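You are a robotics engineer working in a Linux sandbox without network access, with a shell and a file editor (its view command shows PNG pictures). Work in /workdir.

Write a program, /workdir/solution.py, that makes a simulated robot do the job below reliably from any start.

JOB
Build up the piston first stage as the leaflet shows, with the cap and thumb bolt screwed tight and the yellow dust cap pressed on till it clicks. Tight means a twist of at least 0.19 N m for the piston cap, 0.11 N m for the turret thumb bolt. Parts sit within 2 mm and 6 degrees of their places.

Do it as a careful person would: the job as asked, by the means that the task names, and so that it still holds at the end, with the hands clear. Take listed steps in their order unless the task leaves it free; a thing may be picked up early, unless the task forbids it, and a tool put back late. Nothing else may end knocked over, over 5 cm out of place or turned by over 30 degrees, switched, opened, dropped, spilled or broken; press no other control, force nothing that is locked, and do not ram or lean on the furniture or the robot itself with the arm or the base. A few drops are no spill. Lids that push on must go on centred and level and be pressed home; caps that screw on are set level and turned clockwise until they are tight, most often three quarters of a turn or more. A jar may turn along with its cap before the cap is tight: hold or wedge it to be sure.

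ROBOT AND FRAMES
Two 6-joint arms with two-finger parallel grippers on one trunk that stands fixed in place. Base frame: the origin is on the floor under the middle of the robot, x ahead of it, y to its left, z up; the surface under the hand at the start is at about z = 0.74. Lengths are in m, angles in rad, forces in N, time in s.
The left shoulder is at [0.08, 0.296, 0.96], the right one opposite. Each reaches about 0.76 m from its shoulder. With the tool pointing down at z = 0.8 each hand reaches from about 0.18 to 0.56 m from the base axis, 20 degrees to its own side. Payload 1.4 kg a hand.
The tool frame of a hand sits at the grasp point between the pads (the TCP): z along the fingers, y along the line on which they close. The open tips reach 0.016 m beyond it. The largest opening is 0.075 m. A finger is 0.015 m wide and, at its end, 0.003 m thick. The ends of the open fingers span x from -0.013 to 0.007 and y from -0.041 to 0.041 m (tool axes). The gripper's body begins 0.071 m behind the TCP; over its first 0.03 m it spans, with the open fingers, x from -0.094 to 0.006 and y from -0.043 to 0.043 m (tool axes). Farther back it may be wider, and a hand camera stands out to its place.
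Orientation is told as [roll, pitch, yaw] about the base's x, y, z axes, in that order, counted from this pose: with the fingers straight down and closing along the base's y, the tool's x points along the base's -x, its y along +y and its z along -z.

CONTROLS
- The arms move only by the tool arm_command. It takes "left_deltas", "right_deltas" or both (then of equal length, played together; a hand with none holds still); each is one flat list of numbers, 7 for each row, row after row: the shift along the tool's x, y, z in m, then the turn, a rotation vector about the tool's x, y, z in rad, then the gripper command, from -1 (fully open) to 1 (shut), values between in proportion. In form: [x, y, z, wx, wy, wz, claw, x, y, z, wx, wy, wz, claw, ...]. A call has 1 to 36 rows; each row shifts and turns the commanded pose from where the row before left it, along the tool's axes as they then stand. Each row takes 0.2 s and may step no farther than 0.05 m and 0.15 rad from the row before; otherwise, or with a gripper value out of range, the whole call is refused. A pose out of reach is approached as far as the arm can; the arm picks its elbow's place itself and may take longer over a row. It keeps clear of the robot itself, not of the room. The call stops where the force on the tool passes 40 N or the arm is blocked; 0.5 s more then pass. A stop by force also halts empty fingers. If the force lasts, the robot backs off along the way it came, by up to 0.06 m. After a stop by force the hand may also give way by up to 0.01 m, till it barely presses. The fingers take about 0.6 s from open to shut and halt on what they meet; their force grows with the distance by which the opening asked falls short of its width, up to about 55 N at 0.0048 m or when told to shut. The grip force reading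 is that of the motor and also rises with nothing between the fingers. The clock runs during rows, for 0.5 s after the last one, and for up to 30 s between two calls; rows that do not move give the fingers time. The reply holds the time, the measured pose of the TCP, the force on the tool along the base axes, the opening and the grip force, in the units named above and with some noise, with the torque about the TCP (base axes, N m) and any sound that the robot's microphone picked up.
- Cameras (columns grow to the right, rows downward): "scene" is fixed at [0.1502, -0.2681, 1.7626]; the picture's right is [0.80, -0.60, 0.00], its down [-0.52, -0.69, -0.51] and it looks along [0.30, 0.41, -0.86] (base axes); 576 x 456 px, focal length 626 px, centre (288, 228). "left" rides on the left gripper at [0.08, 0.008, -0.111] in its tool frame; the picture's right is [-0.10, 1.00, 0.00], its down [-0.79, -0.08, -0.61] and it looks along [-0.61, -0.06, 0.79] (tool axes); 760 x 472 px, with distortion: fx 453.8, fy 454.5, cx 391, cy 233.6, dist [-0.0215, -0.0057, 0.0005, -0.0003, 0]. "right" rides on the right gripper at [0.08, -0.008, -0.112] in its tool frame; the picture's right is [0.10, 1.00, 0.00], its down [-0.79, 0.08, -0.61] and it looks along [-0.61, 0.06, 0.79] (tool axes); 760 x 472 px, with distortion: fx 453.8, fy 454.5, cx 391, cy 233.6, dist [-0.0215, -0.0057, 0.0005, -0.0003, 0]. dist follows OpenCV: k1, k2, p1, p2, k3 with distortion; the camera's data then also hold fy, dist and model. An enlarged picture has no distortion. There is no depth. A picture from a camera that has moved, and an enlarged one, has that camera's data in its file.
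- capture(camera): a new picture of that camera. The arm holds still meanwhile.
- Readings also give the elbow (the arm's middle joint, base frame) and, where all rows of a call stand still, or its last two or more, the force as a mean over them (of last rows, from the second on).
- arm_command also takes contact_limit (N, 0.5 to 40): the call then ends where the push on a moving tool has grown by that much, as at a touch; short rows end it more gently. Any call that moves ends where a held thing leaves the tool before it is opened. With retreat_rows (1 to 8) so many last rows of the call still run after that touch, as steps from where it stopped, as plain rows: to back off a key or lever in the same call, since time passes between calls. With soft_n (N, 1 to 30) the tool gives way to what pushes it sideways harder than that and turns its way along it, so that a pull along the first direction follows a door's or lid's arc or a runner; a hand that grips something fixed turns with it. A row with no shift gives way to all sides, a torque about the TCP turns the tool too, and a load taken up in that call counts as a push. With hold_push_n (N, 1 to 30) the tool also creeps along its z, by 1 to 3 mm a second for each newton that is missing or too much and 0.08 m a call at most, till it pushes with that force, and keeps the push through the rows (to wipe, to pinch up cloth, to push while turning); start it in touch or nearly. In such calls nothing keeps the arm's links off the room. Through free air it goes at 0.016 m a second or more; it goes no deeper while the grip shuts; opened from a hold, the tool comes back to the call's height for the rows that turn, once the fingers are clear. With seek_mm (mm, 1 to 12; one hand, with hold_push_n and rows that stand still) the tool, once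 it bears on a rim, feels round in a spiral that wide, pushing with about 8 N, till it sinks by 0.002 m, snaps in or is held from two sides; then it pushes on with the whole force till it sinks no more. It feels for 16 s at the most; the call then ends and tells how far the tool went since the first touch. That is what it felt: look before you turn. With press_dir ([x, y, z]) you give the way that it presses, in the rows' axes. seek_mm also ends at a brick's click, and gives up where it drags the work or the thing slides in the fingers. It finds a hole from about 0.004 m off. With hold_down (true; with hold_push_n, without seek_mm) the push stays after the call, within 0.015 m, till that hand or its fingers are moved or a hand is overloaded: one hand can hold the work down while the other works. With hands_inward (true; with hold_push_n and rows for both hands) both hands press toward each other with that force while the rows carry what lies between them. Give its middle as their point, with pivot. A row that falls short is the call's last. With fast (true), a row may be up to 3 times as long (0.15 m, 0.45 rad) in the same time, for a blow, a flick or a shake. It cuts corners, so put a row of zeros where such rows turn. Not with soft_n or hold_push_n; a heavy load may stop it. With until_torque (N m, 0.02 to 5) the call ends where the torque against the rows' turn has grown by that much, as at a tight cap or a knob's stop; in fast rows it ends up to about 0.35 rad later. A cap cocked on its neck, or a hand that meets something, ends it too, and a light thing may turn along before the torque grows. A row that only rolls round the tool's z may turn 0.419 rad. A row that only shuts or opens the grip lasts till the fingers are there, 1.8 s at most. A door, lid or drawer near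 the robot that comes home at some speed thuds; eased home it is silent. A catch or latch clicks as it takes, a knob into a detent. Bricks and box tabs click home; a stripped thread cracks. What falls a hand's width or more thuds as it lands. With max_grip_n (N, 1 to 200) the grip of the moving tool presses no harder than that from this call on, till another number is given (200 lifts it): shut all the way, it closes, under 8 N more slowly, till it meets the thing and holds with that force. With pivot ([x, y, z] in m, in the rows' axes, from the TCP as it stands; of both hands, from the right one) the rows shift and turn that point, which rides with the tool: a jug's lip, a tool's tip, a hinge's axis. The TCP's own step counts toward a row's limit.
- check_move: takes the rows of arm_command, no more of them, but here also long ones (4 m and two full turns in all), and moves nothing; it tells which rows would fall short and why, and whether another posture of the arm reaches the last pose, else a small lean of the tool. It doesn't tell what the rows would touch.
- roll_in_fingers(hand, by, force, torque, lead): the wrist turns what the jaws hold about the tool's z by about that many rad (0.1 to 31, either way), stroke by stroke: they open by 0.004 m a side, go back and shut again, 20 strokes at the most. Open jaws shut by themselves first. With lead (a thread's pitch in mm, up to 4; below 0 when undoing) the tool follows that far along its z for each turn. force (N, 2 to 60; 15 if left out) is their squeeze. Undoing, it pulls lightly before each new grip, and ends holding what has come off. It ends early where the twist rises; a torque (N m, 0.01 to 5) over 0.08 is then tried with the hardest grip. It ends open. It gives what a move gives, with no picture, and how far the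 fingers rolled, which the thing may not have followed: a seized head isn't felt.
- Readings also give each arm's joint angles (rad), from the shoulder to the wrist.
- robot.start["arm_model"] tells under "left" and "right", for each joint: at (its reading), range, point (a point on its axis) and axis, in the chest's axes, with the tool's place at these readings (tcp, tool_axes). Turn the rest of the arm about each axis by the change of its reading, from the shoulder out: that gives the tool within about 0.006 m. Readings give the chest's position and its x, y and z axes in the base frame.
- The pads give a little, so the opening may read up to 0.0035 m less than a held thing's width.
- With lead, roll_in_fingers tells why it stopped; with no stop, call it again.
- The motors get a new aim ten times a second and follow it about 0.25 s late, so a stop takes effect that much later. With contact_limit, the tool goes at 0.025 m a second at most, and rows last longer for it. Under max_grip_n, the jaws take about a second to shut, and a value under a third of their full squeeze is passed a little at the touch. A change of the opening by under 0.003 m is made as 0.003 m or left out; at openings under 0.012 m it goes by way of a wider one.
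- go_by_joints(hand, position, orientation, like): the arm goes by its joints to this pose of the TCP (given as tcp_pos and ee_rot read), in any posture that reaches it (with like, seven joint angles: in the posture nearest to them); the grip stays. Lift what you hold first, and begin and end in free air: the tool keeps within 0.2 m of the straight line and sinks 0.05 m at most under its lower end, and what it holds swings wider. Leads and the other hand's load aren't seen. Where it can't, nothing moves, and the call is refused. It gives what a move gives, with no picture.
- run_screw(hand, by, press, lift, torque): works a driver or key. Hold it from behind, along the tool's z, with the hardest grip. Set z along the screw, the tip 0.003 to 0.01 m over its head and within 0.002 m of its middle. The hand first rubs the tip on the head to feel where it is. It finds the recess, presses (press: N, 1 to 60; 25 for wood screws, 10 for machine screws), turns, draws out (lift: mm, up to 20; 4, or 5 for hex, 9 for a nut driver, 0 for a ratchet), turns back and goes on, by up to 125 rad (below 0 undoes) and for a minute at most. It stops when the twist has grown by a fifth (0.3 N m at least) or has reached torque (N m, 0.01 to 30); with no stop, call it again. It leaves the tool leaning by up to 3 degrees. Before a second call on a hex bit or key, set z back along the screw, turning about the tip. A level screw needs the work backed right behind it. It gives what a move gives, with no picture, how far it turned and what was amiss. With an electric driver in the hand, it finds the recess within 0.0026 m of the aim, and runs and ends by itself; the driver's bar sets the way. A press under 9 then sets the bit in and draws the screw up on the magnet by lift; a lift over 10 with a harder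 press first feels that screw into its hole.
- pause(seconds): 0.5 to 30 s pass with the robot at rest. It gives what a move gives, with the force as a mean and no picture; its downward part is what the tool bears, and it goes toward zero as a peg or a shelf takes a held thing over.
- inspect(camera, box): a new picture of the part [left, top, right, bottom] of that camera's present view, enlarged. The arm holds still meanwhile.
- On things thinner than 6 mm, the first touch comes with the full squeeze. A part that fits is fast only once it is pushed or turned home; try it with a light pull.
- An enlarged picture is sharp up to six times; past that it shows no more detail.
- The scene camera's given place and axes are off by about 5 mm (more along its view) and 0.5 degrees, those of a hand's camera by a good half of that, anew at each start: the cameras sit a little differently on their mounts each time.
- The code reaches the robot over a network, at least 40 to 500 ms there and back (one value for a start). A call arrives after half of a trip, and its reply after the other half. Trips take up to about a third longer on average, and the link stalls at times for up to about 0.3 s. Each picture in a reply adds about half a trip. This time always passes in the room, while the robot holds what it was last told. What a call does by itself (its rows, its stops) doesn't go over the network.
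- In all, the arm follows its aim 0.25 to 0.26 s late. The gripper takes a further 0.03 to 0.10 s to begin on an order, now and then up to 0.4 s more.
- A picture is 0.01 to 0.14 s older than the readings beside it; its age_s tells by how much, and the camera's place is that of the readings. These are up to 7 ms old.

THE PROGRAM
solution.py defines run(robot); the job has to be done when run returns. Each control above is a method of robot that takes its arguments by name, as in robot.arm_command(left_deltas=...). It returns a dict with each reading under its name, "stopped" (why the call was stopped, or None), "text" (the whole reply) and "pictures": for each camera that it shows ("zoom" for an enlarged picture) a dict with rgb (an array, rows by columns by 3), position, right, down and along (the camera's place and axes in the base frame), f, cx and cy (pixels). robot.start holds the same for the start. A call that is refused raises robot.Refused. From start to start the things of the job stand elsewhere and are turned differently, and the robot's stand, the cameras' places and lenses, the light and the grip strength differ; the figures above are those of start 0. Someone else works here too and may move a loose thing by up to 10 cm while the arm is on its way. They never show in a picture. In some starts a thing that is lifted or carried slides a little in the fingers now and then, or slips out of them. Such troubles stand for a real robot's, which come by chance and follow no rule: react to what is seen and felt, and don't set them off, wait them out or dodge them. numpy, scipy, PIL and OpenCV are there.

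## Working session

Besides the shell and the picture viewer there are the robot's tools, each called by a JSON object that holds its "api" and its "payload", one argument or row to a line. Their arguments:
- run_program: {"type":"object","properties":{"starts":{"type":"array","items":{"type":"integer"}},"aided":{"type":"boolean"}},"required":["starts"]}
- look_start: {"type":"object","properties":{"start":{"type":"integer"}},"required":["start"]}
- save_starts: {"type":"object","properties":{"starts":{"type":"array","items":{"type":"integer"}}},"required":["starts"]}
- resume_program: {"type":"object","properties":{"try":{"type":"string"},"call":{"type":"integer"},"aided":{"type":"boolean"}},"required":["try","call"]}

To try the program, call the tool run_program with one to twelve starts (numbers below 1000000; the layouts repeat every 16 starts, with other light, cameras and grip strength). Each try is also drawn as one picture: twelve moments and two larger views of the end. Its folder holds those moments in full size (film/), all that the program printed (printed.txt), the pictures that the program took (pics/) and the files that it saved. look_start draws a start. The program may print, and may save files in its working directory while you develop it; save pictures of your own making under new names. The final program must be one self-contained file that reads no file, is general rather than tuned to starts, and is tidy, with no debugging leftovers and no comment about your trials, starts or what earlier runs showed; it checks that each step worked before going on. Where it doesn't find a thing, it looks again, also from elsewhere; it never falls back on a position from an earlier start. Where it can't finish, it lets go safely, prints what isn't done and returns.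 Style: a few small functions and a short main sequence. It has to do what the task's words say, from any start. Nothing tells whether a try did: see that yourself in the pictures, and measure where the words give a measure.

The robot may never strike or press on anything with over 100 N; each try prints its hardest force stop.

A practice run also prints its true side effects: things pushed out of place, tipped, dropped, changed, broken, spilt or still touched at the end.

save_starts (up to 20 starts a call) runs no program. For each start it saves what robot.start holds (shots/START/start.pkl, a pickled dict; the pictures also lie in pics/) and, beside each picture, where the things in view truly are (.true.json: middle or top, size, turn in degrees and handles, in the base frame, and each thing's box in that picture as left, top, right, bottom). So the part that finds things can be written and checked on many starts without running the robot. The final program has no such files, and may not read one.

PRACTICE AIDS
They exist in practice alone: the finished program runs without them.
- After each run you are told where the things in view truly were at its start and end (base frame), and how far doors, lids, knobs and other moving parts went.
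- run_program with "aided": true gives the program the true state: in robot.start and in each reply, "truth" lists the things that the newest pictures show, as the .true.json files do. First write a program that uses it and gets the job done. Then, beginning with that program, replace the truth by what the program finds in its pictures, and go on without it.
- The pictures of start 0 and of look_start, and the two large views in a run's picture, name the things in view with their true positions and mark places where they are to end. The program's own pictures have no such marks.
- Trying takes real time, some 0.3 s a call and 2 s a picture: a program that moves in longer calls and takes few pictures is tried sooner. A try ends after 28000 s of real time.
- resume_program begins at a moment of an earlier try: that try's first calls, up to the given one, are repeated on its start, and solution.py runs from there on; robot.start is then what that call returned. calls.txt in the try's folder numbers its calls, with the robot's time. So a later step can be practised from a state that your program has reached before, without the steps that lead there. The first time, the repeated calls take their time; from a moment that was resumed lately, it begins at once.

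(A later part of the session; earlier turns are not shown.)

View /workdir/m.png

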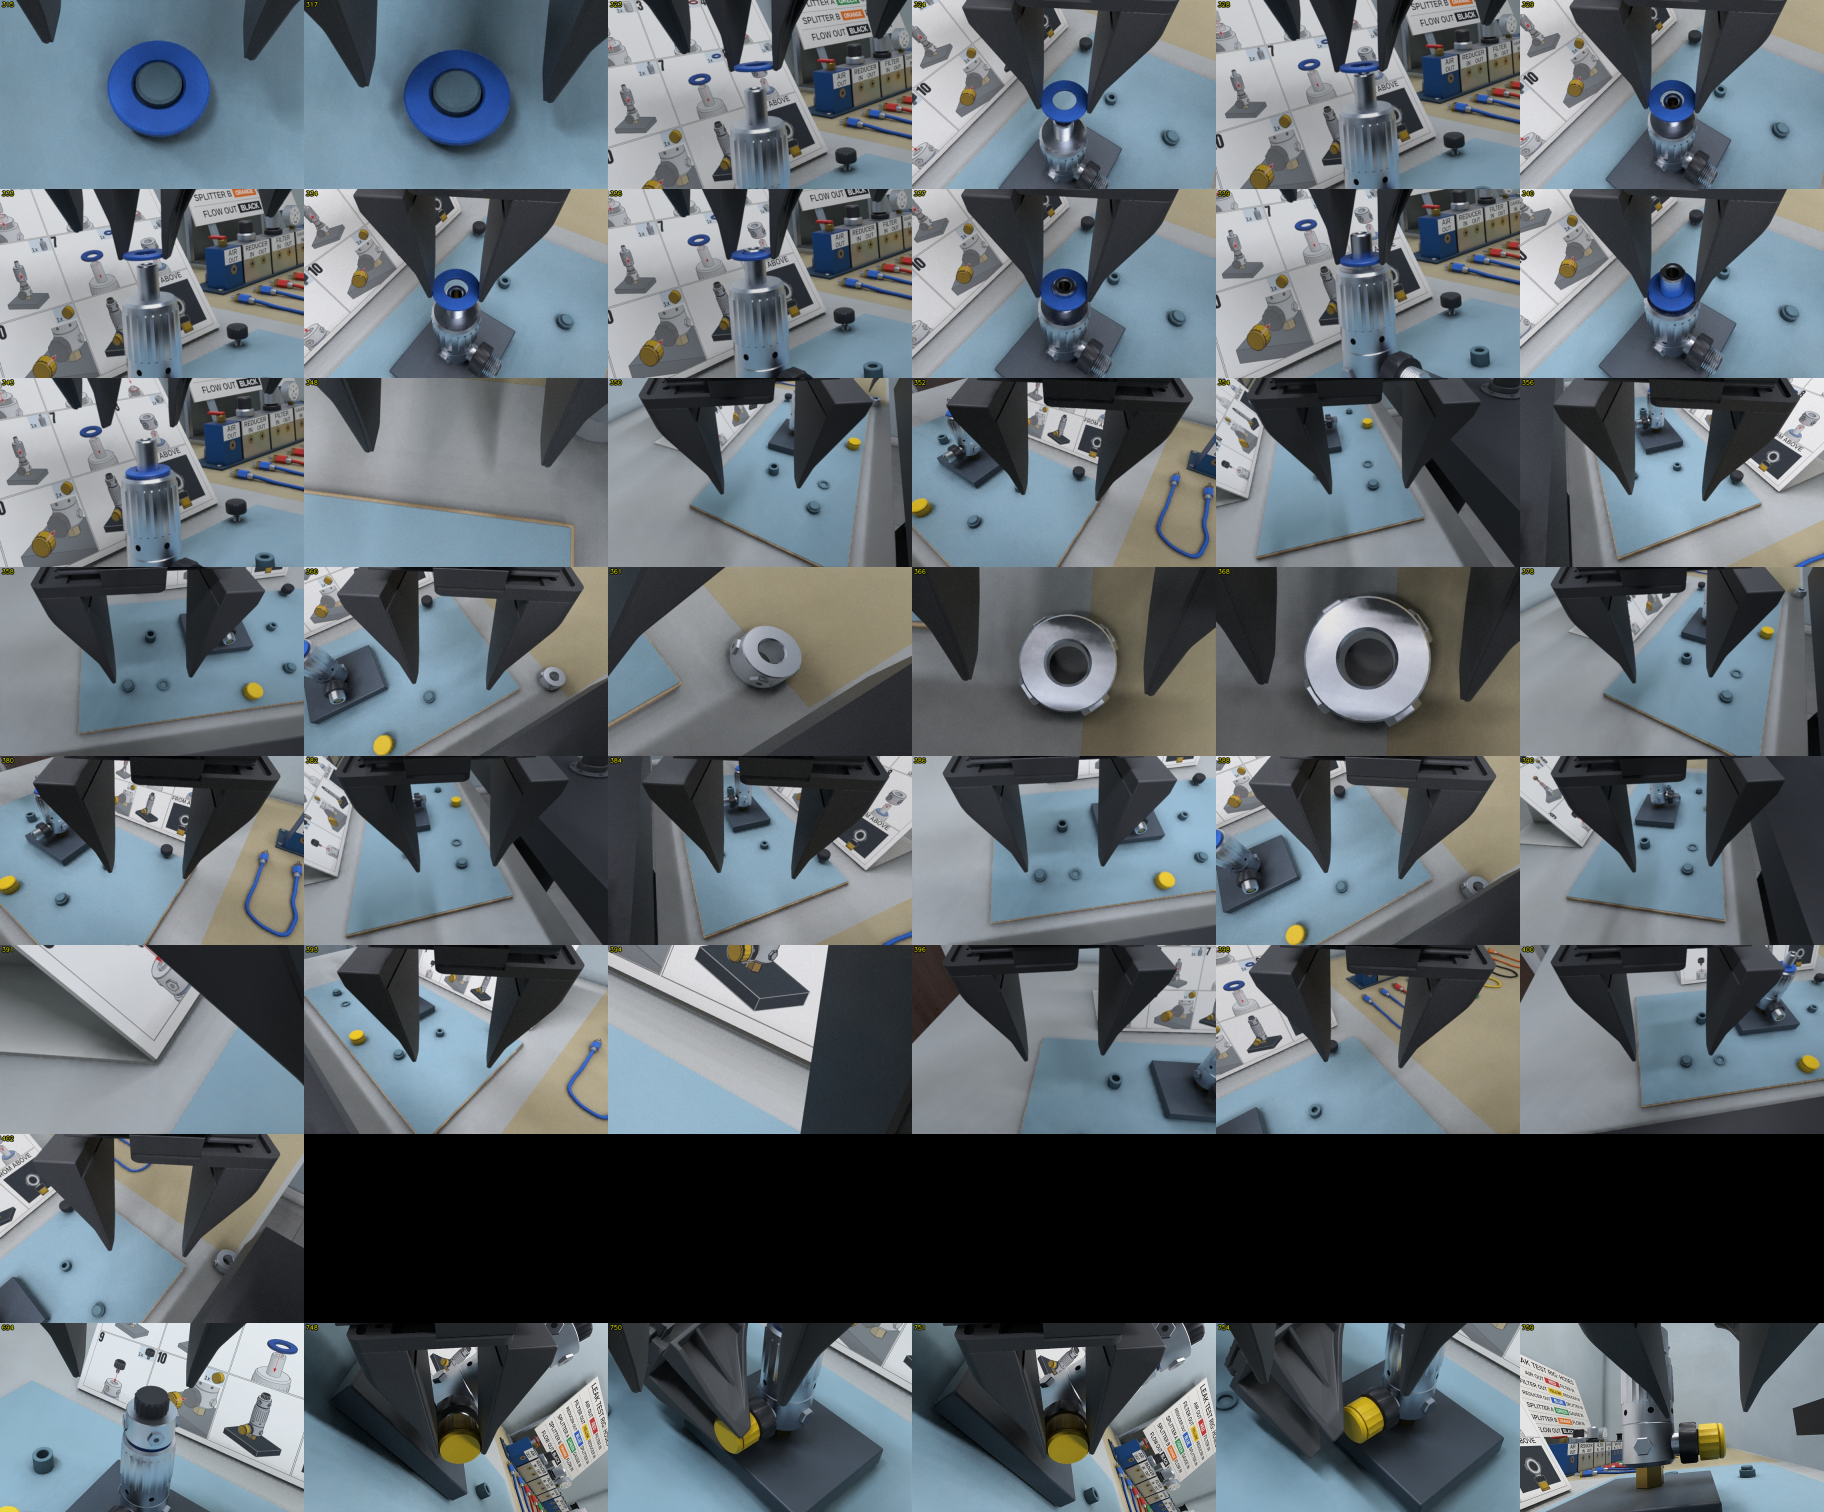

